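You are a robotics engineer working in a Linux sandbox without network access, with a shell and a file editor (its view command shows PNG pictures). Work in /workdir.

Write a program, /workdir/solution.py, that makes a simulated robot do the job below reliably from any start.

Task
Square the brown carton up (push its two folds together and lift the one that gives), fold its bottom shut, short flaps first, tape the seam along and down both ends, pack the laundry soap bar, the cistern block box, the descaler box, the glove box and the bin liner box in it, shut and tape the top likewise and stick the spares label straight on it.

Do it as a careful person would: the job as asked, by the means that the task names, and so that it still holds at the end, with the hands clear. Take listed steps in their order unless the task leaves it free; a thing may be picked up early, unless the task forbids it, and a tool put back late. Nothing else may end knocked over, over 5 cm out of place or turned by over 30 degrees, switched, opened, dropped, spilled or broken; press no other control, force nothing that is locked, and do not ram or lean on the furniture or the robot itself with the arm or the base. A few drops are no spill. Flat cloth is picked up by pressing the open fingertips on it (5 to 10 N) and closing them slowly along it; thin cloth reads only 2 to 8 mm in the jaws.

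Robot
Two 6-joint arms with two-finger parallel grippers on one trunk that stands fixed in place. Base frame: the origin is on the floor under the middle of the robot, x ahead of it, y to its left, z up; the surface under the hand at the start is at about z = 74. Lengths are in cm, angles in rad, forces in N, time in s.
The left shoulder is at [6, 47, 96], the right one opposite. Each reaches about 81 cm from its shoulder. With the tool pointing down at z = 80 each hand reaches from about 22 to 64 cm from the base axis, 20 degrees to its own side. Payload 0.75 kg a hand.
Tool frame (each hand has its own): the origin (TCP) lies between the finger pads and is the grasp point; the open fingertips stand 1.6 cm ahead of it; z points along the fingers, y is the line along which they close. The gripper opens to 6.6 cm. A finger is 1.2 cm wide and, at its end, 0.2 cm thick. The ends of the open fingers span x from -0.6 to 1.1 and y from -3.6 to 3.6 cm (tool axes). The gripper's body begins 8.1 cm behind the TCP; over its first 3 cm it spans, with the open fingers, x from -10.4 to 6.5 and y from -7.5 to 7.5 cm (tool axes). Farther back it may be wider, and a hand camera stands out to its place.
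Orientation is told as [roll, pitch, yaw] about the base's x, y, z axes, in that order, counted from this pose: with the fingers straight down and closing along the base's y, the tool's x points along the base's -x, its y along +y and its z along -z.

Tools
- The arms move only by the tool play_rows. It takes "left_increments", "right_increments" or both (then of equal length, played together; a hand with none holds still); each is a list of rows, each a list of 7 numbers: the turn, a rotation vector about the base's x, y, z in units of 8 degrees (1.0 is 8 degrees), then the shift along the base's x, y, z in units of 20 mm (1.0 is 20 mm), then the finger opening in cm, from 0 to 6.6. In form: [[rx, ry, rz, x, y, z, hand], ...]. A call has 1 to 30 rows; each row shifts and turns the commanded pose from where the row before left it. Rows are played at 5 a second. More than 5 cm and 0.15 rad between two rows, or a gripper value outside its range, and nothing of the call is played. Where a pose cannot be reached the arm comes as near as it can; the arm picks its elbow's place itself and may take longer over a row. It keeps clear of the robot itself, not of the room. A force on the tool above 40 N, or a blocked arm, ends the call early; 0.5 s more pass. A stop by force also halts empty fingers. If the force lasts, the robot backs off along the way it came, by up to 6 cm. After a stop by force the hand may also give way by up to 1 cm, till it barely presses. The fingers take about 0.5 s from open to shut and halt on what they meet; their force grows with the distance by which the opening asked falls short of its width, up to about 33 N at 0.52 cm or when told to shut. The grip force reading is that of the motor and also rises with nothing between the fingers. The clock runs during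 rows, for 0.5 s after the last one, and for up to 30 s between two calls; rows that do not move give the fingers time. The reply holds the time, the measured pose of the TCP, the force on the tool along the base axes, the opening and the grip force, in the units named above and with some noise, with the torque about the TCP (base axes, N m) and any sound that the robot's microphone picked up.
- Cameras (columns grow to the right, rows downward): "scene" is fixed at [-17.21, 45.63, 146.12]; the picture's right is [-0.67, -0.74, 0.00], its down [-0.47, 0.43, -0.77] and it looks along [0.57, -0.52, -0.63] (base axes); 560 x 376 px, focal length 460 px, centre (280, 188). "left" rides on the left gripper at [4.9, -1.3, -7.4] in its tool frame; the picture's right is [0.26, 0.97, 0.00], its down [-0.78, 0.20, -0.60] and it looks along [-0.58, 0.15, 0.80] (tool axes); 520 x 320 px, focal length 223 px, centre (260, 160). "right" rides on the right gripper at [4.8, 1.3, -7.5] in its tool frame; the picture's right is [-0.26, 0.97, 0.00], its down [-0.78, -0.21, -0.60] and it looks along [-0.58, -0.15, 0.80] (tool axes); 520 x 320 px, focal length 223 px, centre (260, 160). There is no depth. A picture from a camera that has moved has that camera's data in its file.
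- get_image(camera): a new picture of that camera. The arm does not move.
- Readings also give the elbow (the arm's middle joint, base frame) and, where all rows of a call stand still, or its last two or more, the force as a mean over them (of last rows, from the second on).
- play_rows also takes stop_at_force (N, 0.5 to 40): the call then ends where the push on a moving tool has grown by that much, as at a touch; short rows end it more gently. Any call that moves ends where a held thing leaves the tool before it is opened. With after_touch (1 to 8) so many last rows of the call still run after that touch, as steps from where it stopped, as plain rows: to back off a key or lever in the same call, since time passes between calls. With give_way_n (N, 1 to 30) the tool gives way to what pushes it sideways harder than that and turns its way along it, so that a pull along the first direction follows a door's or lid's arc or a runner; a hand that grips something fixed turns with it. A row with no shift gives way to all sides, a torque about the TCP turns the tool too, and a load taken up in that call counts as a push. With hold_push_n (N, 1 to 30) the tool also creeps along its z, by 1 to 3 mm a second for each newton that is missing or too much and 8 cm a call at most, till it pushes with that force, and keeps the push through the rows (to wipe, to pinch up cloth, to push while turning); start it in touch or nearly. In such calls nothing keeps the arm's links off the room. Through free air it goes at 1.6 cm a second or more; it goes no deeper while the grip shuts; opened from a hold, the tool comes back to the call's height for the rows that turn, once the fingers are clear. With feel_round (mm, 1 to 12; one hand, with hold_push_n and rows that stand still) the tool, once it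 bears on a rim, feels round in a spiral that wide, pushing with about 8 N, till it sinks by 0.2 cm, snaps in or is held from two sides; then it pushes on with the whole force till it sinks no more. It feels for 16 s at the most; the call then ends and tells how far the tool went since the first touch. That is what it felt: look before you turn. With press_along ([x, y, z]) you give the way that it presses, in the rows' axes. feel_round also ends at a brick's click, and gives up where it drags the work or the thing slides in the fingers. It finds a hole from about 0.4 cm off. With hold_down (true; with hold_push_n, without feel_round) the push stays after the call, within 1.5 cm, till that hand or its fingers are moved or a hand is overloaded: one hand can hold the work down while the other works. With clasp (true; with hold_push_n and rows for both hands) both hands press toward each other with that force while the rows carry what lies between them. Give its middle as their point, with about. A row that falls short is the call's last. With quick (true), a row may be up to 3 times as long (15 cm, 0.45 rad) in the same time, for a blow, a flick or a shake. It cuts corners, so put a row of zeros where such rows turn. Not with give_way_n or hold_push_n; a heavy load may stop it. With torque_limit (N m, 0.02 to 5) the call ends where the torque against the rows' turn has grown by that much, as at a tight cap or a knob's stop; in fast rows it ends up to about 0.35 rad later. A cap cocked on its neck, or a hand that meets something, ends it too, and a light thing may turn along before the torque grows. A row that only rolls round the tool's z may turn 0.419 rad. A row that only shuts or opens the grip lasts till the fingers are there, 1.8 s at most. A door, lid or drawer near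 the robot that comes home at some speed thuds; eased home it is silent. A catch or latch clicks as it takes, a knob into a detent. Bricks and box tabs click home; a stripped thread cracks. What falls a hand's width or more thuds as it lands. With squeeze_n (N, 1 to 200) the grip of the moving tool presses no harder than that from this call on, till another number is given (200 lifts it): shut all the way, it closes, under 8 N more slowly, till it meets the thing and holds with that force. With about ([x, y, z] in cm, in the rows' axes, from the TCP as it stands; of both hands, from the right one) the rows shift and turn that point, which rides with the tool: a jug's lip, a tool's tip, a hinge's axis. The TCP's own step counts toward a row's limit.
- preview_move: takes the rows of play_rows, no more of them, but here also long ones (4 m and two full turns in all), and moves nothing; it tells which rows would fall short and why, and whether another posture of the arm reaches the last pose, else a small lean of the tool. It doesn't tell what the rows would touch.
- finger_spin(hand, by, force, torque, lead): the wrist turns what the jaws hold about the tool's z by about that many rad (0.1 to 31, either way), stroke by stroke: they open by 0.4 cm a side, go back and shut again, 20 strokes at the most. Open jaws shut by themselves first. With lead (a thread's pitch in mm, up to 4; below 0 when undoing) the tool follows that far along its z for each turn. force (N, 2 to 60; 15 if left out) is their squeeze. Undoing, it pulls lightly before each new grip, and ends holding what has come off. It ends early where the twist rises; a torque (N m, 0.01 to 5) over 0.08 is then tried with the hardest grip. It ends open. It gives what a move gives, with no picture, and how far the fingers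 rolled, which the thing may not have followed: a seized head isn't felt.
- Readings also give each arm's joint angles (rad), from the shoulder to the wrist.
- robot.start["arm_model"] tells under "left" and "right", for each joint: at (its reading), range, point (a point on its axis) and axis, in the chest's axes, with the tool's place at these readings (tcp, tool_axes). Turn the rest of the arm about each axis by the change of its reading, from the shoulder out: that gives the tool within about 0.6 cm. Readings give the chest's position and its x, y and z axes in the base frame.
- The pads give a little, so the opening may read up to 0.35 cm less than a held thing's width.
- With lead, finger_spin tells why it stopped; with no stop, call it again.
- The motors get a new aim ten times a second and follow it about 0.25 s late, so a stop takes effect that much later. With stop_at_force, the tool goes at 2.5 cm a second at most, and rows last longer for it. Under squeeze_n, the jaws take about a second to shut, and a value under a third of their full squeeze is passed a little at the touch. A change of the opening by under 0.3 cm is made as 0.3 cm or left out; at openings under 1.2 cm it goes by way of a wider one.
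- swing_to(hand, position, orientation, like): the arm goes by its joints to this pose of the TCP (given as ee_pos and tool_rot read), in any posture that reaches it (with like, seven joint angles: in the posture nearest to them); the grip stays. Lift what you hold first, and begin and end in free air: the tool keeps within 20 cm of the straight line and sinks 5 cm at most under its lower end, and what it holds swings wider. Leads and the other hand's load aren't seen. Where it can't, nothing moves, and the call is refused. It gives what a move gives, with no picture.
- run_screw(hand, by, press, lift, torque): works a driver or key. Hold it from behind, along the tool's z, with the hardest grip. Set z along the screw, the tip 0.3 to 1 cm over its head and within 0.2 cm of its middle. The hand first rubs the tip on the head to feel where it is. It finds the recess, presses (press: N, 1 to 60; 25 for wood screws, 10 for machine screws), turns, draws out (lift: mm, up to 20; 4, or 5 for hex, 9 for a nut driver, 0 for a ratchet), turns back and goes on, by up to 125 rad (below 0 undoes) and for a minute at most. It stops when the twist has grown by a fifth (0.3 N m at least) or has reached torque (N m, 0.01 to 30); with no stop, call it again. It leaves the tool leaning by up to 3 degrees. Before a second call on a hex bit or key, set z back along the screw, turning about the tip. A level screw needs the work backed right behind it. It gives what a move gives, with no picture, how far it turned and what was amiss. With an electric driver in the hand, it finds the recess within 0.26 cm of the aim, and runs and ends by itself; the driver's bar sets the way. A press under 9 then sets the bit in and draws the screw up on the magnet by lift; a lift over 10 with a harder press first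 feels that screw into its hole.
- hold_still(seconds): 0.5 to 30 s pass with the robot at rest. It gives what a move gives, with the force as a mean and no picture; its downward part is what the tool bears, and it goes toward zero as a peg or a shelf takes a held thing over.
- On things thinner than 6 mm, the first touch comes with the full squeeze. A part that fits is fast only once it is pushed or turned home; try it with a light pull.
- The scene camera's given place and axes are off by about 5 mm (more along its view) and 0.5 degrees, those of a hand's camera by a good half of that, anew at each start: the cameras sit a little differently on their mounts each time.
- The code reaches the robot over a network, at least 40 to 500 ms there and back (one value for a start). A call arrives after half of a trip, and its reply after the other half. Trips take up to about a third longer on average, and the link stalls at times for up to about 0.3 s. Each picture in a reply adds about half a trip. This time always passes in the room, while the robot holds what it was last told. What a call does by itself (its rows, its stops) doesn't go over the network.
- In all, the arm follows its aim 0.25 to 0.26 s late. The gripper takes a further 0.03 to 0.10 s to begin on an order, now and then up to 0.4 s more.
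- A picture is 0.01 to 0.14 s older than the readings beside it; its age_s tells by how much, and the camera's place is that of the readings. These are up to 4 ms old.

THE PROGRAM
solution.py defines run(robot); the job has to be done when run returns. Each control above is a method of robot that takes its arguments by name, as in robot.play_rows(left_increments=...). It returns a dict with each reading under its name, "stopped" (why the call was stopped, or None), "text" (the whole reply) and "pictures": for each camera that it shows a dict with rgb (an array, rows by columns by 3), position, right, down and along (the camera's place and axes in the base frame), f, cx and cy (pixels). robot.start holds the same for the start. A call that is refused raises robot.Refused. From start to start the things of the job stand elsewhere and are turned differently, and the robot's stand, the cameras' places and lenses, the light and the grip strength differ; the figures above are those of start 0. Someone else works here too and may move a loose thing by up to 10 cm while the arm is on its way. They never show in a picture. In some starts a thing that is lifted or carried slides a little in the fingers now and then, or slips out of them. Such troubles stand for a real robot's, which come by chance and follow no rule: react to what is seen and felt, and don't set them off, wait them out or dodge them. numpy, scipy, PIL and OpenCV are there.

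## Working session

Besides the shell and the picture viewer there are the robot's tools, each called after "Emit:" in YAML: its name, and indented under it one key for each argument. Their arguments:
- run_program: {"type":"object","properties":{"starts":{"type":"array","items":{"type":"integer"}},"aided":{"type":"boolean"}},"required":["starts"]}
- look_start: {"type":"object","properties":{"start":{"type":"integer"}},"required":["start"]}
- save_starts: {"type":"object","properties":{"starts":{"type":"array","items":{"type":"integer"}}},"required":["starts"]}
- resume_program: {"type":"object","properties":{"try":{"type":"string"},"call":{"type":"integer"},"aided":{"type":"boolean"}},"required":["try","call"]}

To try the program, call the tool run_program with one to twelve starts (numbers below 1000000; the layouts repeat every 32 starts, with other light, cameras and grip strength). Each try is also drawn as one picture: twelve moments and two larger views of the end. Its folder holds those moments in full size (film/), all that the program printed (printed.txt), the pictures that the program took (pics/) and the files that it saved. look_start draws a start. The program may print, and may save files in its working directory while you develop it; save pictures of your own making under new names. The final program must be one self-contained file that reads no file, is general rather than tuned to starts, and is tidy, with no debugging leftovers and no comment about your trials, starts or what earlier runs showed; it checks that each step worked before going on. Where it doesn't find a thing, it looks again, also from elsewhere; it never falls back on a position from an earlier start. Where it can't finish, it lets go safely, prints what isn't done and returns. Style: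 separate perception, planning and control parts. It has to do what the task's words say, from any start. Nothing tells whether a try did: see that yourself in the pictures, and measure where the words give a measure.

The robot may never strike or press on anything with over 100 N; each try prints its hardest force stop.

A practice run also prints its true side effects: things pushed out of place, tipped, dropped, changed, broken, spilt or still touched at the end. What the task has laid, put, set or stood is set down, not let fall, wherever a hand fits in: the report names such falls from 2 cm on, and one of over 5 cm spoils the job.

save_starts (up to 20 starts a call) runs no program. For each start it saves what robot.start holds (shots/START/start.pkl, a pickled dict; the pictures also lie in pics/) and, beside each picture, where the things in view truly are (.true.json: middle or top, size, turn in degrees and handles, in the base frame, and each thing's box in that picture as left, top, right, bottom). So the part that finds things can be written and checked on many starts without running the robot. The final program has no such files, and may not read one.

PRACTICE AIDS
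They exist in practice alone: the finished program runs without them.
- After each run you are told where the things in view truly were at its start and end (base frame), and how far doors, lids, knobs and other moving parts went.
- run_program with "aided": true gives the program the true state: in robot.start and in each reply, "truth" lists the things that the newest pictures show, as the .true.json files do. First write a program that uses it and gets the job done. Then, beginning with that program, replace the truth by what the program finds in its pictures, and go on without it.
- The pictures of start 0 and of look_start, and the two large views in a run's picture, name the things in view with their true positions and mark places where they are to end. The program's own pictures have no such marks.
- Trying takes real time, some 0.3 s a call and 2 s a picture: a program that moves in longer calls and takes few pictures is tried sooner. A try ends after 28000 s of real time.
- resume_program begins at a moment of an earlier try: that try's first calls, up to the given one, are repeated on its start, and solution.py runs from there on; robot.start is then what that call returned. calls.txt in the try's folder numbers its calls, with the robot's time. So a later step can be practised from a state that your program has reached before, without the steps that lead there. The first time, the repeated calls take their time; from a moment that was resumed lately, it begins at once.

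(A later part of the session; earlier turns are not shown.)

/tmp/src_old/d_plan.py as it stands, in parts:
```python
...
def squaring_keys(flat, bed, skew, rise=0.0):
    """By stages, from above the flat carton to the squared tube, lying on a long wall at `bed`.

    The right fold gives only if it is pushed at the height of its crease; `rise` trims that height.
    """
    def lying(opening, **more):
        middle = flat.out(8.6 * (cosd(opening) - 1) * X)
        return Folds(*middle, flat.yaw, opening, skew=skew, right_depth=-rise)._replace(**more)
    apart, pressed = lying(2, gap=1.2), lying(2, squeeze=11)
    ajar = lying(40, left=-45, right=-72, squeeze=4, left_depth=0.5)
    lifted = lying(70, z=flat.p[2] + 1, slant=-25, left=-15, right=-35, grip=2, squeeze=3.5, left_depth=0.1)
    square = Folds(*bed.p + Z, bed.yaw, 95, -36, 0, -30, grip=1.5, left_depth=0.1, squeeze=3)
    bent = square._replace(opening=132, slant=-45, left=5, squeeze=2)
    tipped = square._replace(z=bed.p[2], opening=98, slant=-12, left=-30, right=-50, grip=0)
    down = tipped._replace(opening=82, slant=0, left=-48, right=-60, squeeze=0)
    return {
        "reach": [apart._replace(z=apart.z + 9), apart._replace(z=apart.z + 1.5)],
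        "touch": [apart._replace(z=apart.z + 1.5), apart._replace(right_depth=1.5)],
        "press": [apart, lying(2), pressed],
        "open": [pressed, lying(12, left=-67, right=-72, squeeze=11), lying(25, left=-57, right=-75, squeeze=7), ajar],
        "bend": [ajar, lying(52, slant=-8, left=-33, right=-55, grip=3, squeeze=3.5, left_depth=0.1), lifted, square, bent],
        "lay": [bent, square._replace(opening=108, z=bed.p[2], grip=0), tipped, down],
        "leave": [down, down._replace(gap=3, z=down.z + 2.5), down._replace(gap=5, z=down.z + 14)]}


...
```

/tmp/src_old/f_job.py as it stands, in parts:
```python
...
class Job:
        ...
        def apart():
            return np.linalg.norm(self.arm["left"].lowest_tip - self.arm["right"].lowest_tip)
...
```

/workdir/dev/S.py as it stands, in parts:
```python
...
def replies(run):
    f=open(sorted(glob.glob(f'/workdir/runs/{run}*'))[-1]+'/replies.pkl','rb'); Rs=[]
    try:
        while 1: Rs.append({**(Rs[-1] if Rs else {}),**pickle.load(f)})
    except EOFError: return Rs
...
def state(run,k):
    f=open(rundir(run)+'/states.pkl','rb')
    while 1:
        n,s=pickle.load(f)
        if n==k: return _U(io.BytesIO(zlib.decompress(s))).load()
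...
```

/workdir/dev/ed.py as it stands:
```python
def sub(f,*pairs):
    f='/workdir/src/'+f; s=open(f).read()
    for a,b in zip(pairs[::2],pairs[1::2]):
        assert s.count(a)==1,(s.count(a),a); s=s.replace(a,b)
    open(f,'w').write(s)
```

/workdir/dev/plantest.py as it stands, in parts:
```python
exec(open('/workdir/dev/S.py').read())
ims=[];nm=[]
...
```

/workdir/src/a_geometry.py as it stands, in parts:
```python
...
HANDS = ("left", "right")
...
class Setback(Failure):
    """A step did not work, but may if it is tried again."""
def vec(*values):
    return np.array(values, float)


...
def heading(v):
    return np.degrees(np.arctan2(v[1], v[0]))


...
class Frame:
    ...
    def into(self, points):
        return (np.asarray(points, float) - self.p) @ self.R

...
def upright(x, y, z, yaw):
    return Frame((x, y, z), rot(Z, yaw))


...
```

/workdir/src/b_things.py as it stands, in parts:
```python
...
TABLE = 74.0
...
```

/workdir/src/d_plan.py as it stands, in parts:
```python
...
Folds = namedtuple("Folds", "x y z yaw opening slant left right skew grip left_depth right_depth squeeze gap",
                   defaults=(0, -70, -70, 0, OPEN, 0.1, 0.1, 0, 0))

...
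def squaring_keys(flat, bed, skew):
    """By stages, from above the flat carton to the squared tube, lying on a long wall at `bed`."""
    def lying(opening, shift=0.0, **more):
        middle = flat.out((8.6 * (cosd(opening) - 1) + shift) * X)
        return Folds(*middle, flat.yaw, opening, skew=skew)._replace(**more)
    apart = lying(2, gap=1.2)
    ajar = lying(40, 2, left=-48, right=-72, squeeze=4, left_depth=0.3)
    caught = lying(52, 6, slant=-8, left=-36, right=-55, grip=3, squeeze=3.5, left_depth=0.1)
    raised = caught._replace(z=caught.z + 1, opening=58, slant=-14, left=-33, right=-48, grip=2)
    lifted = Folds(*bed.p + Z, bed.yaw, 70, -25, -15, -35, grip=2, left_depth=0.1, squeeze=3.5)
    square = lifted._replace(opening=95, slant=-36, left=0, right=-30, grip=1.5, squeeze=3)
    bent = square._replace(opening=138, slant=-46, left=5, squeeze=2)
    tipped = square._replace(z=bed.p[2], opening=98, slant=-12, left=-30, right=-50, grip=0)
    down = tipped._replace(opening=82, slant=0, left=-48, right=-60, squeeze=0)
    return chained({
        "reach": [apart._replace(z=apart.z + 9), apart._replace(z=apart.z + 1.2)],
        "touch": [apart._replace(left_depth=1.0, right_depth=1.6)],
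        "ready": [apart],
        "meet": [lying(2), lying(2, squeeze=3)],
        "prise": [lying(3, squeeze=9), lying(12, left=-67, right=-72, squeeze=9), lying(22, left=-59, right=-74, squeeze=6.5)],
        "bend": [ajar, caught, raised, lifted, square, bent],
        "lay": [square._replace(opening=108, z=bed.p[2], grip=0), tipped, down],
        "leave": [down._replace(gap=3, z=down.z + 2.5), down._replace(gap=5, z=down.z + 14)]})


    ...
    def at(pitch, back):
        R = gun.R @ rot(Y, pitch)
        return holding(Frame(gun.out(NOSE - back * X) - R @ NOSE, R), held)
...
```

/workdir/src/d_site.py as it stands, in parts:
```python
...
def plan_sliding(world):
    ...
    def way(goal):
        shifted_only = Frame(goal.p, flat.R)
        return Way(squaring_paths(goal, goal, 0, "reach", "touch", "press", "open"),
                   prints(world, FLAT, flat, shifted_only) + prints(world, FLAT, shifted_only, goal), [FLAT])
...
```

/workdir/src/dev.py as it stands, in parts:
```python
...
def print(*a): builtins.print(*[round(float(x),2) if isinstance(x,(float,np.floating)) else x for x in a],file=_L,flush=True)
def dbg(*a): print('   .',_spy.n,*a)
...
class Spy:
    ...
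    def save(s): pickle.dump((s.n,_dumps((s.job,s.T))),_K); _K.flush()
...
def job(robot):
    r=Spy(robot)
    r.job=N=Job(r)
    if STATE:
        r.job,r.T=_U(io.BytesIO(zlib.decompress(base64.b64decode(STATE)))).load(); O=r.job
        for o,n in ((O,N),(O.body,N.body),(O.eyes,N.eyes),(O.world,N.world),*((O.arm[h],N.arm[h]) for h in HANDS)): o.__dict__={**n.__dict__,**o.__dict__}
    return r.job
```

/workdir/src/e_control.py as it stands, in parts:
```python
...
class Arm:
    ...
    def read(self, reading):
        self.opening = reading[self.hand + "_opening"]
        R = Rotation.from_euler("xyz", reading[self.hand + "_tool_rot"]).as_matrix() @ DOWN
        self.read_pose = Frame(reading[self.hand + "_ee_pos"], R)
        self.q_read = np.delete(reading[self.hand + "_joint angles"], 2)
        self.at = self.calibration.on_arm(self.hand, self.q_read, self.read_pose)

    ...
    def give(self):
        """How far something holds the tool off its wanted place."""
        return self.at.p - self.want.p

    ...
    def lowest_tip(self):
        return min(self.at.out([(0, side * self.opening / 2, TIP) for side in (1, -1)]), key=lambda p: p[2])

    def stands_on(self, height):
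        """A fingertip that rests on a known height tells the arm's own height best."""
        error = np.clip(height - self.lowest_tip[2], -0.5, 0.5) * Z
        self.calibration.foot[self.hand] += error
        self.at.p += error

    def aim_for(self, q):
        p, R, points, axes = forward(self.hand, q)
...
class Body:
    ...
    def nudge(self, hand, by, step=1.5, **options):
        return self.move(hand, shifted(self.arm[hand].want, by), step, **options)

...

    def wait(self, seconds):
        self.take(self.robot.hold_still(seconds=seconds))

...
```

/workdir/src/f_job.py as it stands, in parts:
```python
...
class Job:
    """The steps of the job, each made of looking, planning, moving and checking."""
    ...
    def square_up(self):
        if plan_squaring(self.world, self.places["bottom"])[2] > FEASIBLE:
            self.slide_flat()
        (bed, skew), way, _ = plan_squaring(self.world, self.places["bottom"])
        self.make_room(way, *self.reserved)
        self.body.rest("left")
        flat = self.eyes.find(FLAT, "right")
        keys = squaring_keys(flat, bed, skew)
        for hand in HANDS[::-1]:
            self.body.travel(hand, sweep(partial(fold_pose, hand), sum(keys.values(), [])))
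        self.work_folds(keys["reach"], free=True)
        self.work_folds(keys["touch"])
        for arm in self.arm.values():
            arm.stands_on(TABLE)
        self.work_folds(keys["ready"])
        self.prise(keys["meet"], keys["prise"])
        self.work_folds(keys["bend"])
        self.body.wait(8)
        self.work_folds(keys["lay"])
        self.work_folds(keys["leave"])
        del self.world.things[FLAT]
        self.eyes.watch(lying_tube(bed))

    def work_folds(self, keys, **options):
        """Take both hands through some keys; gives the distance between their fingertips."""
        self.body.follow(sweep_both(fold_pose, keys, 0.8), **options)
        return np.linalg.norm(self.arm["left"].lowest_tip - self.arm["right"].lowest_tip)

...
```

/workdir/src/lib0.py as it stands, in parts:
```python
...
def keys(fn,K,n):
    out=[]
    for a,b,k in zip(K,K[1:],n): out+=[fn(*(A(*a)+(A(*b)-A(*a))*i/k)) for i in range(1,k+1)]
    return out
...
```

Emit:
run_program:
  starts: [0,7,4,16]
  aided: true

```text
start 0: the program ran to its end; ended at 283 s after 103 calls; force stops 0; side effects: none; picture: runs/107_start0/film.png
truly, at the start (base frame, cm): brown carton middle [37.3, -2.0, 74.2], turned -77.0 degrees; laundry soap bar middle [43.0, 17.2, 75.7], turned 16.0 degrees; brown carton inside top [32.7, -3.0, 82.8], turned -77.0 degrees; cistern block box middle [50.9, 35.1, 75.5], turned -167.0 degrees; descaler box middle [34.7, 29.3, 75.8], turned 161.0 degrees; glove box middle [46.1, -34.0, 75.9], turned 0.0 degrees; bin liner box middle [59.2, -32.0, 76.0], turned 16.0 degrees; spares label middle [57.9, 20.6, 81.5], turned -105.0 degrees; brown carton back wall middle [41.1, -18.5, 75.2], turned to 178.0 degrees (shut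 90.0, open 0.0); brown carton back bottom flap middle [31.7, -20.7, 75.2], turned to 0.0 degrees (shut 90.0, open 0.0); brown carton back top flap middle [50.5, -16.4, 75.2], turned to 0.0 degrees (shut 90.0, open 0.0); brown carton front bottom flap middle [27.9, -4.1, 74.2], turned to 0.0 degrees (shut 90.0, open 0.0); brown carton left wall middle [36.5, 1.5, 74.9], turned to 2.0 degrees (shut 90.0, open 0.0); brown carton left bottom flap middle [27.5, -0.6, 74.9], turned to 0.0 degrees (shut 90.0, open 0.0); brown carton front top flap middle [46.7, 0.2, 74.2], turned to 0.0 degrees (shut 90.0, open 0.0); brown carton left top flap middle [45.5, 3.5, 74.9], turned to 0.0 degrees (shut 90.0, open 0.0)
truly, at the end (base frame, cm): brown carton middle [34.9, 2.7, 87.9], turned -179.0 degrees; laundry soap bar middle [43.0, 17.2, 75.7], turned 16.0 degrees; cistern block box middle [50.9, 35.1, 75.5], turned -167.0 degrees; descaler box middle [34.7, 29.3, 75.8], turned 161.0 degrees; glove box middle [34.1, -39.8, 75.9], turned 14.0 degrees; bin liner box middle [59.2, -32.0, 76.0], turned 16.0 degrees; spares label middle [57.9, 20.6, 81.5], turned -105.0 degrees; brown carton front bottom flap middle [34.9, 2.7, 97.5], turned to -0.0 degrees (shut 90.0, open 0.0); brown carton back bottom flap middle [35.0, -14.7, 97.5], turned to 0.3 degrees (shut 90.0, open 0.0); brown carton back wall middle [35.0, -14.7, 87.9], turned to 90.3 degrees (shut 90.0, open 0.0); brown carton right bottom flap middle [22.8, -6.1, 97.1], turned to -0.0 degrees (shut 90.0, open 0.0); brown carton left bottom flap middle [47.2, -5.9, 97.1], turned to 0.0 degrees (shut 90.0, open 0.0); brown carton right wall middle [22.8, -6.1, 87.9], turned to 89.7 degrees (shut 90.0, open 0.0); brown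 carton back top flap middle [35.0, -14.7, 78.3], turned to 0.1 degrees (shut 90.0, open 0.0); brown carton front top flap middle [34.9, 2.7, 78.3], turned to 0.5 degrees (shut 90.0, open 0.0); brown carton left wall middle [47.2, -5.9, 87.9], turned to 89.7 degrees (shut 90.0, open 0.0)
truly, parts that move: brown carton back wall turns from 90 (shut) to 0 (open) degrees: 178 at the start, 45 to 178 on the way, 90.3 at the end; brown carton back bottom flap turns from 90 (shut) to 0 (open) degrees: 0 at the start, -0.5 to 0.3 on the way, 0.3 at the end; brown carton back top flap turns from 90 (shut) to 0 (open) degrees: 0 at the start, 0 to 0.1 on the way, 0.1 at the end; brown carton front bottom flap turns from 90 (shut) to 0 (open) degrees: 0 at the start, 0 to 0 on the way, -0 at the end; brown carton left wall turns from 90 (shut) to 0 (open) degrees: 2 at the start, 2 to 135 on the way, 89.7 at the end; brown carton left bottom flap turns from 90 (shut) to 0 (open) degrees: 0 at the start, 0 to 0 on the way, 0 at the end; brown carton front top flap turns from 90 (shut) to 0 (open) degrees: 0 at the start, 0 to 0.5 on the way, 0.5 at the end; brown carton left top flap turns from 90 (shut) to 0 (open) degrees: 0 at the start, 0 to 0 on the way, 0 at the end

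start 7: the program ran to its end; ended at 379 s after 138 calls; force stops 3, the hardest at 48 N; side effects: sp carton back is still touched; picture: runs/107_start7/film.png
truly, at the start (base frame, cm): laundry soap bar middle [32.5, 15.1, 75.7], turned -89.0 degrees; brown carton inside top [31.7, -3.4, 82.8], turned -102.0 degrees; cistern block box middle [32.5, 24.4, 75.5], turned 5.0 degrees; descaler box middle [27.0, 34.9, 75.8], turned 3.0 degrees; glove box middle [30.3, -37.6, 75.9], turned 15.0 degrees; bin liner box middle [52.4, -35.3, 76.0], turned -13.0 degrees; spares label middle [47.4, 21.3, 81.5], turned -114.0 degrees; brown carton back wall middle [32.8, -21.0, 75.2], turned to 178.0 degrees (shut 90.0, open 0.0); brown carton left bottom flap middle [28.1, 0.9, 74.9], turned to 0.0 degrees (shut 90.0, open 0.0); brown carton back bottom flap middle [23.3, -19.0, 75.2], turned to 0.0 degrees (shut 90.0, open 0.0); label feeder middle [49.7, 20.3, 77.7], turned -114.0 degrees; brown carton left wall middle [37.1, -1.0, 74.9], turned to 2.0 degrees (shut 90.0, open 0.0); brown carton back top flap middle [42.2, -23.1, 75.2], turned to 0.0 degrees (shut 90.0, open 0.0); brown carton front bottom flap middle [26.9, -2.4, 74.2], turned to 0.0 degrees (shut 90.0, open 0.0); brown carton front top flap middle [45.8, -6.5, 74.2], turned to 0.0 degrees (shut 90.0, open 0.0); brown carton left top flap middle [46.1, -3.0, 74.9], turned to 0.0 degrees (shut 90.0, open 0.0)
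truly, at the end (base frame, cm): brown carton middle [35.0, -6.8, 74.4], turned -99.0 degrees; laundry soap bar middle [39.8, 34.2, 75.7], turned -51.0 degrees; brown carton inside top [30.3, -6.3, 83.1], turned -99.0 degrees; cistern block box middle [32.5, 24.4, 75.5], turned 5.0 degrees; descaler box middle [27.0, 34.9, 75.8], turned 3.0 degrees; glove box middle [25.9, -47.8, 75.9], turned 87.0 degrees; bin liner box middle [52.4, -35.3, 76.0], turned -13.0 degrees; spares label middle [47.4, 21.3, 81.5], turned -114.0 degrees; brown carton back wall middle [32.5, -23.6, 75.0], turned to 178.0 degrees (shut 90.0, open 0.0); brown carton left wall middle [35.5, -3.3, 75.2], turned to 2.0 degrees (shut 90.0, open 0.0); brown carton left top flap middle [44.6, -4.7, 75.2], turned to -0.0 degrees (shut 90.0, open 0.0); brown carton back bottom flap middle [22.9, -22.2, 75.0], turned to 0.3 degrees (shut 90.0, open 0.0); brown carton back top flap middle [42.0, -25.0, 75.1], turned to -0.1 degrees (shut 90.0, open 0.0); brown carton left bottom flap middle [26.4, -2.0, 75.3], turned to -0.8 degrees (shut 90.0, open 0.0); brown carton front top flap middle [44.5, -8.2, 74.5], turned to 0.4 degrees (shut 90.0, open 0.0); brown carton front bottom flap middle [25.5, -5.4, 74.5], turned to 0.6 degrees (shut 90.0, open 0.0)
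truly, parts that move: brown carton back wall turns from 90 (shut) to 0 (open) degrees: 178 at the start, 178 to 178 on the way, 178 at the end; brown carton left bottom flap turns from 90 (shut) to 0 (open) degrees: 0 at the start, -0.8 to 0 on the way, -0.8 at the end; brown carton back bottom flap turns from 90 (shut) to 0 (open) degrees: 0 at the start, 0 to 0.3 on the way, 0.3 at the end; brown carton left wall turns from 90 (shut) to 0 (open) degrees: 2 at the start, 2 to 2 on the way, 2 at the end; brown carton back top flap turns from 90 (shut) to 0 (open) degrees: 0 at the start, -0.1 to 0 on the way, -0.1 at the end; brown carton front bottom flap turns from 90 (shut) to 0 (open) degrees: 0 at the start, 0 to 0.6 on the way, 0.6 at the end; brown carton front top flap turns from 90 (shut) to 0 (open) degrees: 0 at the start, 0 to 0.4 on the way, 0.4 at the end; brown carton left top flap turns from 90 (shut) to 0 (open) degrees: 0 at the start, 0 to 0 on the way, -0 at the end

start 4: the program ran to its end; ended at 124 s after 52 calls; force stops 0; side effects: none; picture: runs/107_start4/film.png
truly, at the start (base frame, cm): brown carton middle [42.2, -4.2, 74.2], turned -107.0 degrees; laundry soap bar middle [28.4, 20.2, 75.7], turned -20.0 degrees; brown carton inside top [37.7, -2.8, 82.8], turned -107.0 degrees; cistern block box middle [41.0, 40.5, 75.5], turned 108.0 degrees; descaler box middle [29.3, 35.7, 75.8], turned -134.0 degrees; glove box middle [29.7, -37.7, 75.9], turned -2.0 degrees; bin liner box middle [46.1, -38.2, 76.0], turned -12.0 degrees; spares label middle [43.8, 20.7, 81.5], turned -93.0 degrees; label feeder middle [46.4, 20.6, 77.7], turned -93.0 degrees; brown carton back bottom flap middle [27.9, -17.5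, 75.2], turned to 0.0 degrees (shut 90.0, open 0.0); brown carton left bottom flap middle [34.4, 1.9, 74.9], turned to 0.0 degrees (shut 90.0, open 0.0); brown carton front bottom flap middle [33.0, -1.3, 74.2], turned to 0.0 degrees (shut 90.0, open 0.0); brown carton right bottom flap middle [27.2, -21.0, 74.5], turned to -0.0 degrees (shut 90.0, open 0.0); brown carton back wall middle [37.1, -20.4, 75.2], turned to 178.0 degrees (shut 90.0, open 0.0); brown carton left wall middle [43.2, -0.9, 74.9], turned to 2.0 degrees (shut 90.0, open 0.0); brown carton right wall middle [36.0, -23.8, 74.5], turned to 2.0 degrees (shut 90.0, open 0.0)
truly, at the end (base frame, cm): laundry soap bar middle [28.4, 20.2, 75.7], turned -20.0 degrees; brown carton inside top [37.7, -2.8, 82.8], turned -107.0 degrees; cistern block box middle [41.0, 40.5, 75.5], turned 108.0 degrees; descaler box middle [29.3, 35.7, 75.8], turned -134.0 degrees; glove box middle [29.7, -37.7, 75.9], turned -2.0 degrees; bin liner box middle [46.1, -38.2, 76.0], turned -12.0 degrees; spares label middle [43.8, 20.7, 81.5], turned -93.0 degrees; red tape gun middle [48.0, -52.4, 76.9], turned -11.0 degrees; brown carton right wall middle [36.0, -23.8, 74.5], turned to 2.0 degrees (shut 90.0, open 0.0); brown carton back wall middle [37.1, -20.4, 75.2], turned to 178.0 degrees (shut 90.0, open 0.0); brown carton back top flap middle [46.3, -23.3, 75.2], turned to 0.0 degrees (shut 90.0, open 0.0); label feeder middle [46.4, 20.6, 77.7], turned -93.0 degrees; brown carton back bottom flap middle [27.9, -17.5, 75.2], turned to 0.0 degrees (shut 90.0, open 0.0)
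truly, parts that move: brown carton back bottom flap turns from 90 (shut) to 0 (open) degrees: 0 at the start, 0 to 0 on the way, 0 at the end; brown carton left bottom flap turns from 90 (shut) to 0 (open) degrees: 0 at the start, 0 to 0 on the way, 0 at the end; brown carton front bottom flap turns from 90 (shut) to 0 (open) degrees: 0 at the start, 0 to 0 on the way, 0 at the end; brown carton right bottom flap turns from 90 (shut) to 0 (open) degrees: -0 at the start, -0 to -0 on the way, -0 at the end; brown carton back wall turns from 90 (shut) to 0 (open) degrees: 178 at the start, 178 to 178 on the way, 178 at the end; brown carton left wall turns from 90 (shut) to 0 (open) degrees: 2 at the start, 2 to 2 on the way, 2 at the end; brown carton right wall turns from 90 (shut) to 0 (open) degrees: 2 at the start, 2 to 2 on the way, 2 at the end; brown carton left top flap turns from 90 (shut) to 0 (open) degrees: 0 at the start, 0 to 0 on the way, 0 at the end

start 16: the program ran to its end; ended at 124 s after 53 calls; force stops 0; side effects: none; picture: runs/107_start16/film.png
truly, at the start (base frame, cm): brown carton middle [49.5, -14.8, 74.2], turned -99.0 degrees; laundry soap bar middle [40.3, 4.0, 75.7], turned -179.0 degrees; brown carton inside top [44.8, -14.1, 82.8], turned -99.0 degrees; cistern block box middle [58.8, 28.7, 75.5], turned -158.0 degrees; descaler box middle [37.9, 13.5, 75.8], turned 30.0 degrees; glove box middle [42.0, -47.4, 75.9], turned -8.0 degrees; bin liner box middle [60.6, -48.6, 76.0], turned -9.0 degrees; spares label middle [54.4, 9.3, 81.5], turned -83.0 degrees; brown carton back wall middle [46.8, -31.6, 75.2], turned to 178.0 degrees (shut 90.0, open 0.0); brown carton back top flap middle [56.3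, -33.1, 75.2], turned to 0.0 degrees (shut 90.0, open 0.0); brown carton back bottom flap middle [37.3, -30.1, 75.2], turned to 0.0 degrees (shut 90.0, open 0.0); brown carton front top flap middle [59.0, -16.3, 74.2], turned to 0.0 degrees (shut 90.0, open 0.0); red tape gun middle [55.5, -60.8, 76.9], turned 4.0 degrees; brown carton left wall middle [50.0, -11.4, 74.9], turned to 2.0 degrees (shut 90.0, open 0.0); brown carton front bottom flap middle [39.9, -13.3, 74.2], turned to 0.0 degrees (shut 90.0, open 0.0); brown carton left top flap middle [59.1, -12.8, 74.9], turned to 0.0 degrees (shut 90.0, open 0.0)
truly, at the end (base frame, cm): brown carton middle [49.5, -14.8, 74.2], turned -99.0 degrees; laundry soap bar middle [40.3, 4.0, 75.7], turned -179.0 degrees; brown carton inside top [44.8, -14.1, 82.8], turned -99.0 degrees; cistern block box middle [58.8, 28.7, 75.5], turned -158.0 degrees; descaler box middle [37.9, 13.5, 75.8], turned 30.0 degrees; glove box middle [42.0, -47.4, 75.9], turned -8.0 degrees; bin liner box middle [60.6, -48.6, 76.0], turned -9.0 degrees; spares label middle [54.4, 9.3, 81.5], turned -83.0 degrees; brown carton back bottom flap middle [37.3, -30.1, 75.2], turned to 0.0 degrees (shut 90.0, open 0.0); brown carton back wall middle [46.8, -31.6, 75.2], turned to 178.0 degrees (shut 90.0, open 0.0); red tape gun middle [55.5, -60.8, 76.9], turned 4.0 degrees; brown carton back top flap middle [56.3, -33.1, 75.2], turned to 0.0 degrees (shut 90.0, open 0.0)
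truly, parts that move: brown carton back wall turns from 90 (shut) to 0 (open) degrees: 178 at the start, 178 to 178 on the way, 178 at the end; brown carton back top flap turns from 90 (shut) to 0 (open) degrees: 0 at the start, 0 to 0 on the way, 0 at the end; brown carton back bottom flap turns from 90 (shut) to 0 (open) degrees: 0 at the start, 0 to 0 on the way, 0 at the end; brown carton front top flap turns from 90 (shut) to 0 (open) degrees: 0 at the start, 0 to 0 on the way, 0 at the end; brown carton left wall turns from 90 (shut) to 0 (open) degrees: 2 at the start, 2 to 2 on the way, 2 at the end; brown carton front bottom flap turns from 90 (shut) to 0 (open) degrees: 0 at the start, 0 to 0 on the way, 0 at the end; brown carton left top flap turns from 90 (shut) to 0 (open) degrees: 0 at the start, 0 to 0 on the way, 0 at the end; brown carton left bottom flap turns from 90 (shut) to 0 (open) degrees: 0 at the start, 0 to 0 on the way, 0 at the end
```

```bash
cd /workdir && for d in runs/107_*; do echo == $d; tail -n +3 $d/log.txt | cut -c1-220; done
```

```text
== runs/107_start0
52 STEP 1
52 square_up
52 park glove b
   w 72 2 a43.97 h2.0 -0.04 0.26
   w 73 2 a43.01 h2.0 0.72 0.55
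   w 74 2 a43.80 h2.0 -0.30 -0.10
   w 75 2 a40.93 h2.0 0.03 0.03
   w 76 22 a40.19 h21.8 -0.02 -0.10
   w 78 138 a17.35 h135.0 0.08 -0.17
   w 80 82 a31.42 h92.3 0.16 0.20
   w 81 82 a41.93 h92.1 -0.32 0.25
   c 86 3 (34.1 -13.8 90) sh2 [0 0 2 8] e[-0.2 -0.2  0.1] y-89.0 lw92
86 STEP 2
86 stand_up
86 carry
   c 103 5 (34.9 -6.4 0) sh-0 [ 0  0 -1  1] e[-0.  -0.4 -0.2] y-179.0 lw90
DONE
== runs/107_start16
53 STEP 1
53 square_up
53 slide_flat
EXC KeyError('press') [('run', 2208), ('attempt', 2067), ('g', 2153), ('square_up', 1807), ('g', 2153), ('slide_flat', 1790), ('plan_sliding', 1343), ('easiest', 886), ('way', 1340), ('squaring_paths', 1314)]
== runs/107_start4
52 STEP 1
52 square_up
52 slide_flat
EXC KeyError('press') [('run', 2208), ('attempt', 2067), ('g', 2153), ('square_up', 1807), ('g', 2153), ('slide_flat', 1790), ('plan_sliding', 1343), ('easiest', 886), ('way', 1340), ('squaring_paths', 1314)]
== runs/107_start7
52 STEP 1
52 square_up
52 park laundry
63 park glove b
   w 83 2 a44.01 h2.0 -0.26 -0.03
  ! 84 ['stopped in row 5 (right hand): the force on the tool passed its limit at 47 N (the readings are from after the stop); the commanded pose is now the measured one']
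Trying again: a move ended early (stopped in row 5 (right hand): the force on the tool passed its limit at 47 N (the readings are from after the stop); the commanded pose is now the measured one).
90 square_up
   w 99 2 a43.72 h2.0 -0.18 -0.09
  ! 100 ['stopped in row 5 (right hand): the force on the tool passed its limit at 44 N (the readings are from after the stop); the commanded pose is now the measured one']
Trying again: a move ended early (stopped in row 5 (right hand): the force on the tool passed its limit at 44 N (the readings are from after the stop); the commanded pose is now the measured one).
106 square_up
   w 115 2 a44.02 h2.0 -0.28 0.13
  ! 116 ['stopped in row 5 (right hand): the force on the tool passed its limit at 48 N (the readings are from after the stop); the commanded pose is now the measured one']
Trying again: a move ended early (stopped in row 5 (right hand): the force on the tool passed its limit at 48 N (the readings are from after the stop); the commanded pose is now the measured one).
122 square_up
   w 131 2 a43.69 h2.0 -0.10 -0.04
   w 132 2 a43.07 h2.0 0.78 0.52
   w 133 2 a43.69 h2.0 -0.28 -0.03
   w 134 2 a40.96 h2.0 0.11 0.10
   w 135 2 a43.39 h2.0 -0.25 0.06
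   w 136 2 a40.97 h2.0 0.04 0.06
   w 137 22 a36.96 h2.0 0.42 0.31
   w 138 2 a43.52 h2.0 -0.27 0.10
EXC Setback('the carton does not open') [('run', 2208), ('attempt', 2071), ('g', 2153), ('square_up', 1820), ('prise', 1845)]
```

```bash
cd /workdir && export OMP_NUM_THREADS=1 OPENBLAS_NUM_THREADS=1; dev/r 107_start7 83 85; dev/r 107_start7 131 138; python3 - <<'E'
exec(open('/workdir/dev/S.py').read())
J,T=state('107_start7',122); R=replies('107_start7')
print({h:(np.degrees(J.body.calibration.offset[h]).round(1),J.body.calibration.foot[h]) for h in HANDS})
for n in (83,84,100,116,131,132,133,134,135,136,137,138):
    T={t['name']:t for t in R[n]['truth']}; b=T['brown carton back wall']; l=T['brown carton left wall']; yaw=heading(vec(*b['centre'])-l['centre']); F=upright(*b['pivot'][:2],74,yaw)
    for a in J.arm.values(): a.read(R[n])
    print(n,round(yaw),F.into(J.arm['right'].lowest_tip),F.into(J.arm['left'].lowest_tip)+41*X,b['centre'][2],J.arm['right'].q_read)
E
```

```text
83 play_ 235.2 l[38.6  6.7 78. ] F[ 1 -2  2] o6.58 r[ 31.1 -32.3  78.9] F[ 2 -1  3] o6.58 
84 play_ 237.2 l[38.8  6.5 77. ] F[-2  2  5] o6.55 r[ 31.5 -31.9  76.9] F[-2 -1  6] o6.55 
85 play_ 239.5 l[39.2  6.  77.4] F[-2  3 -1] o6.58 r[ 31.5 -31.9  76.9] F[-2 -3  9] o6.55 
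131 play_ 363.3 l[38.8  6.5 78.2] F[ 0 -1  4] o6.58 r[ 31.2 -32.2  78.9] F[1 0 4] o6.58 
132 play_ 365.0 l[39.   6.3 77. ] F[-11  15  20] o6.6 r[ 31.4 -31.9  76.8] F[-14 -13  35] o6.6 
133 play_ 366.4 l[38.9  6.5 77. ] F[ 5 -6 -3] o6.55 r[ 31.  -32.2  77.7] F[ 4  2 -5] o6.58 
134 play_ 368.1 l[38.5  5.1 77.4] F[-5 10  3] o6.6 r[ 31.4 -30.9  77.8] F[-4 -5  1] o6.6 
135 play_ 369.8 l[38.7  6.3 77.1] F[ 6 -8 -3] o6.53 r[ 31.1 -32.2  77.8] F[ 5  2 -5] o6.58 
136 play_ 371.5 l[38.5  5.1 77.4] F[-3  7  3] o6.6 r[ 31.4 -31.   77.8] F[-5 -6  2] o6.6 
137 play_ 374.6 l[36.9  3.5 78.5] F[ 3 -4 -1] o6.55 r[ 31.4 -28.4  83.7] F[ 0  0 -5] o6.58 
138 play_ 378.7 l[38.8  6.5 77. ] F[ 7 -8 -3] o6.55 r[ 31.1 -32.1  77.8] F[ 4  3 -6] o6.55 
{'left': (array([ 1.6,  0.2,  0.1, -4.2, -1.6, -1.2]), array([-0.18, -0.28, -0.02])), 'right': (array([ 0.7,  0.1, -0. , -2.6,  0.2, -0.2]), array([0.04, 0.07, 0.01]))}
83 -102 [1.94 0.37 2.11] [-1.05 -0.07  1.25] 75.2 [ 0.32  0.18  2.49  0.87  0.41 -0.22]
84 -102 [1.29 0.6  0.09] [-0.84  0.11  0.23] 75.2 [ 0.33  0.27  2.49  1.1   0.35 -0.42]
100 -102 [1.4  0.47 0.07] [-0.66  0.22  0.24] 75.2 [ 0.33  0.27  2.49  1.09  0.35 -0.41]
116 -102 [1.19 0.55 0.07] [-0.89  0.16  0.23] 75.2 [ 0.33  0.27  2.48  1.08  0.36 -0.4 ]
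131 -102 [1.8  0.45 2.08] [-0.88  0.18  1.4 ] 75.2 [ 0.32  0.19  2.49  0.89  0.41 -0.24]
132 -102 [1.3  0.47 0.03] [-0.76  0.33  0.21] 75.2 [ 0.34  0.27  2.49  1.08  0.34 -0.39]
133 -102 [1.75 0.27 0.94] [-0.93  0.16  0.24] 75.2 [ 0.33  0.23  2.5   0.99  0.36 -0.33]
134 -102 [0.09 0.3  1.06] [0.13 0.06 0.64] 75.1 [ 0.37  0.24  2.47  0.94  0.36 -0.24]
135 -102 [1.5  0.16 1.02] [-0.88  0.14  0.26] 75.2 [ 0.33  0.23  2.5   0.98  0.37 -0.33]
136 -102 [0.15 0.25 1.01] [0.18 0.19 0.56] 75.2 [ 0.37  0.24  2.47  0.96  0.36 -0.27]
137 -99 [-4.23 -0.59  7.07] [ 0.36 -0.01  0.94] 75.2 [0.48 0.06 2.38 0.47 0.55 0.33]
138 -98 [-0.94 -0.61  1.07] [-3.37  1.93  0.24] 75.0 [ 0.33  0.23  2.49  0.96  0.37 -0.3 ]
```

```bash
cd /workdir && PYTHONPATH=dev python3 - <<'E'
from ed import sub
sub('d_plan.py','''apart._replace(z=apart.z + 1.2)],
        "touch": [apart._replace(left_depth=1.0, right_depth=1.6)],
''','''apart._replace(z=apart.z + 1.5)],
        "lower": [apart._replace(left_depth=-0.2, right_depth=0.4)],
''','OPEN, 0.1, 0.1, 0, 0))','OPEN, 0.1, 0.3, 0, 0))')
sub('d_site.py','"reach", "touch", "press", "open"','"reach", "meet", "prise"')
sub('f_job.py','''        self.work_folds(keys["touch"])
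        for arm in self.arm.values():
            arm.stands_on(TABLE)
''','''        self.work_folds(keys["lower"])
        for hand in HANDS:
            self.body.feel_table(hand)
''')
sub('e_control.py','''    def stands_on(self, height):
        """A fingertip that rests on a known height tells the arm's own height best."""
        error = np.clip(height - self.lowest_tip[2], -0.5, 0.5) * Z
        self.calibration.foot[self.hand] += error
        self.at.p += error

''','','''        self.opening = reading[self.hand + "_opening"]
''','''        self.opening, self.force = reading[self.hand + "_opening"], vec(*reading[self.hand + "_contact_force"])
''','''    def wait(self, seconds):''','''    def feel_table(self, hand):
        """Lower a fingertip bit by bit onto the table, which tells the arm's own height best."""
        arm, free = self.arm[hand], self.arm[hand].force[2]
        while arm.force[2] < free + 7 and arm.lowest_tip[2] - arm.give[2] > TABLE - 1.2:
            self.nudge(hand, -0.2 * Z)
        error = TABLE - arm.lowest_tip[2]
        if abs(error) > 0.6:
            raise Setback(f"the {hand} hand does not feel the table")
        self.calibration.foot[hand] += error * Z
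        arm.read(self.reply)

    def wait(self, seconds):''')
E
dev/b 107_start7 122 <<'E'
def run(robot):
    J=self=job(robot)
    def st():
        T=_spy.T; b=T['brown carton back wall']; l=T['brown carton left wall']; yaw=heading(vec(*b['centre'])-l['centre']); F=upright(*b['pivot'],yaw)
        print('      ',round(yaw),b['pivot'],F.into(J.arm['right'].lowest_tip),F.into(J.arm['left'].lowest_tip)[:2]+(41,0),f"{J.arm['left'].lowest_tip[2]-74:.2f}",J.arm['right'].force)
    def prise(meet,lift):
        J.keys=(meet,lift); _spy.save(); dbg('saved',J.body.calibration.foot)
        self.work_folds(meet); st()
        K=np.array(lift); K=[k for a,b in zip(K,K[1:]) for k in np.linspace(a,b,4)[1:]]
        for k in K[:7]: self.work_folds([Folds(*k)]); st()
        1/0
    J.prise=None; _save=_spy.save
    Job.prise=lambda s,*a:prise(*a); del J.prise
    J.square_up()
E
```

```text
(no output)
```

Emit:
resume_program:
  try: "107_start7"
  call: 122
  aided: true

```text
start 7: the program ran to its end; ended at 382 s after 26 calls; force stops 3, the hardest at 48 N; side effects: sp carton is still touched; sp carton right is still touched; sp carton back is still touched; sp carton left is still touched; sp carton back bottom is still touched; picture: runs/108_start7/film.png
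truly, at the start (base frame, cm): laundry soap bar middle [32.5, 15.1, 75.7], turned -89.0 degrees; brown carton inside top [31.7, -3.4, 82.8], turned -102.0 degrees; cistern block box middle [32.5, 24.4, 75.5], turned 5.0 degrees; descaler box middle [27.0, 34.9, 75.8], turned 3.0 degrees; glove box middle [30.3, -37.6, 75.9], turned 15.0 degrees; bin liner box middle [52.4, -35.3, 76.0], turned -13.0 degrees; spares label middle [47.4, 21.3, 81.5], turned -114.0 degrees; brown carton back wall middle [32.8, -21.0, 75.2], turned to 178.0 degrees (shut 90.0, open 0.0); brown carton left bottom flap middle [28.1, 0.9, 74.9], turned to 0.0 degrees (shut 90.0, open 0.0); brown carton back bottom flap middle [23.3, -19.0, 75.2], turned to 0.0 degrees (shut 90.0, open 0.0); label feeder middle [49.7, 20.3, 77.7], turned -114.0 degrees; brown carton left wall middle [37.1, -1.0, 74.9], turned to 2.0 degrees (shut 90.0, open 0.0); brown carton back top flap middle [42.2, -23.1, 75.2], turned to 0.0 degrees (shut 90.0, open 0.0); brown carton front bottom flap middle [26.9, -2.4, 74.2], turned to 0.0 degrees (shut 90.0, open 0.0); brown carton front top flap middle [45.8, -6.5, 74.2], turned to 0.0 degrees (shut 90.0, open 0.0); brown carton left top flap middle [46.1, -3.0, 74.9], turned to 0.0 degrees (shut 90.0, open 0.0)
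truly, at the end (base frame, cm): laundry soap bar middle [39.8, 34.2, 75.7], turned -51.0 degrees; brown carton inside top [31.5, -3.4, 83.4], turned -102.0 degrees; cistern block box middle [32.5, 24.4, 75.5], turned 5.0 degrees; descaler box middle [27.0, 34.9, 75.8], turned 3.0 degrees; glove box middle [25.9, -47.8, 75.9], turned 87.0 degrees; bin liner box middle [52.4, -35.3, 76.0], turned -13.0 degrees; spares label middle [47.4, 21.3, 81.5], turned -114.0 degrees; brown carton left wall middle [37.1, -1.3, 76.1], turned to 6.8 degrees (shut 90.0, open 0.0); brown carton back wall middle [32.6, -21.2, 78.0], turned to 173.2 degrees (shut 90.0, open 0.0); brown carton left bottom flap middle [28.0, 0.7, 75.9], turned to -1.1 degrees (shut 90.0, open 0.0); brown carton right top flap middle [40.9, -26.7, 77.0], turned to -0.0 degrees (shut 90.0, open 0.0); brown carton left top flap middle [46.1, -3.3, 76.4], turned to 0.0 degrees (shut 90.0, open 0.0); brown carton back top flap middle [42.0, -23.3, 78.3], turned to 0.0 degrees (shut 90.0, open 0.0); brown carton front bottom flap middle [26.9, -2.8, 74.7], turned to 1.8 degrees (shut 90.0, open 0.0); brown carton back bottom flap middle [23.3, -19.2, 77.2], turned to 6.4 degrees (shut 90.0, open 0.0); brown carton front top flap middle [45.7, -6.9, 75.2], turned to 0.0 degrees (shut 90.0, open 0.0)
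truly, parts that move: brown carton back wall turns from 90 (shut) to 0 (open) degrees: 178 at the start, 171.6 to 178 on the way, 173.2 at the end; brown carton left bottom flap turns from 90 (shut) to 0 (open) degrees: 0 at the start, -1.1 to 0 on the way, -1.1 at the end; brown carton back bottom flap turns from 90 (shut) to 0 (open) degrees: 0 at the start, 0 to 6.4 on the way, 6.4 at the end; brown carton left wall turns from 90 (shut) to 0 (open) degrees: 2 at the start, 2 to 8.4 on the way, 6.8 at the end; brown carton back top flap turns from 90 (shut) to 0 (open) degrees: 0 at the start, 0 to 0 on the way, 0 at the end; brown carton front bottom flap turns from 90 (shut) to 0 (open) degrees: 0 at the start, 0 to 1.8 on the way, 1.8 at the end; brown carton front top flap turns from 90 (shut) to 0 (open) degrees: 0 at the start, 0 to 0 on the way, 0 at the end; brown carton left top flap turns from 90 (shut) to 0 (open) degrees: 0 at the start, 0 to 0 on the way, 0 at the end
```

```bash
cd /workdir && dev/l
```

```text
/workdir/runs/108_start7 148 381.8 s play_rows
122 square_up
   w 131 2 a43.58 h2.0 -0.13 -0.03
   w 132 2 a43.77 h2.0 0.07 0.08
   w 140 2 a43.78 h2.0 0.01 0.04
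   . 140 saved {'left': ([-0.18, -0.28, -0.24]), 'right': ([ 0.04,  0.07, -0.05])}
   w 141 2 a40.97 h2.0 0.03 0.02
       -102 [30.3, -33.0, 75.0] [ 0.14  0.24 -0.26] [0.17 0.11] 0.34 [-4.6 -6.2  4.6]
   w 142 2.3333333333333335 a40.94 h2.0 0.03 -0.03
       -102 [30.2, -32.9, 75.0] [ 0.13  0.29 -0.22] [0.19 0.27] 0.34 [ 0.9 -6.5 -5. ]
   w 143 2.6666666666666665 a40.94 h2.0 0.03 -0.08
       -102 [30.1, -32.9, 75.0] [ 0.14  0.28 -0.17] [0.21 0.13] 0.35 [-0.5 -9.3 -6.4]
   w 144 3.0 a40.91 h2.6 0.03 -0.06
       -102 [30.1, -33.0, 75.1] [ 0.06  0.3  -0.15] [0.16 0.14] 0.35 [ -0.6 -13.9  -3.5]
   w 145 6.0 a40.90 h5.5 0.03 -0.10
       -103 [30.0, -33.1, 76.0] [ 0.1   0.27 -0.18] [0.23 0.05] 0.35 [ -4.2 -13.3  -6.3]
   w 146 9.0 a40.83 h8.3 0.03 -0.16
       -102 [30.1, -33.0, 76.8] [ 0.12  0.26 -0.15] [0.36 0.16] 0.36 [ -2.  -13.7  -5.9]
   w 147 12.0 a40.80 h8.4 0.03 -0.26
       -102 [30.1, -32.9, 77.6] [ 0.17  0.26 -0.16] [0.48 0.15] 0.36 [ -2.5 -12.4  -9.4]
   w 148 15.333333333333332 a40.87 h6.8 0.14 -0.49
       -103 [30.0, -32.9, 78.3] [ 0.12  0.33 -0.1 ] [0.42 0.05] 0.47 [ -2.5 -13.5 -11.9]
EXC ZeroDivisionError('division by zero') [('run', 2223), ('g', 2158), ('square_up', 1825), ('<lambda>', 2222), ('prise', 2220)]
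```

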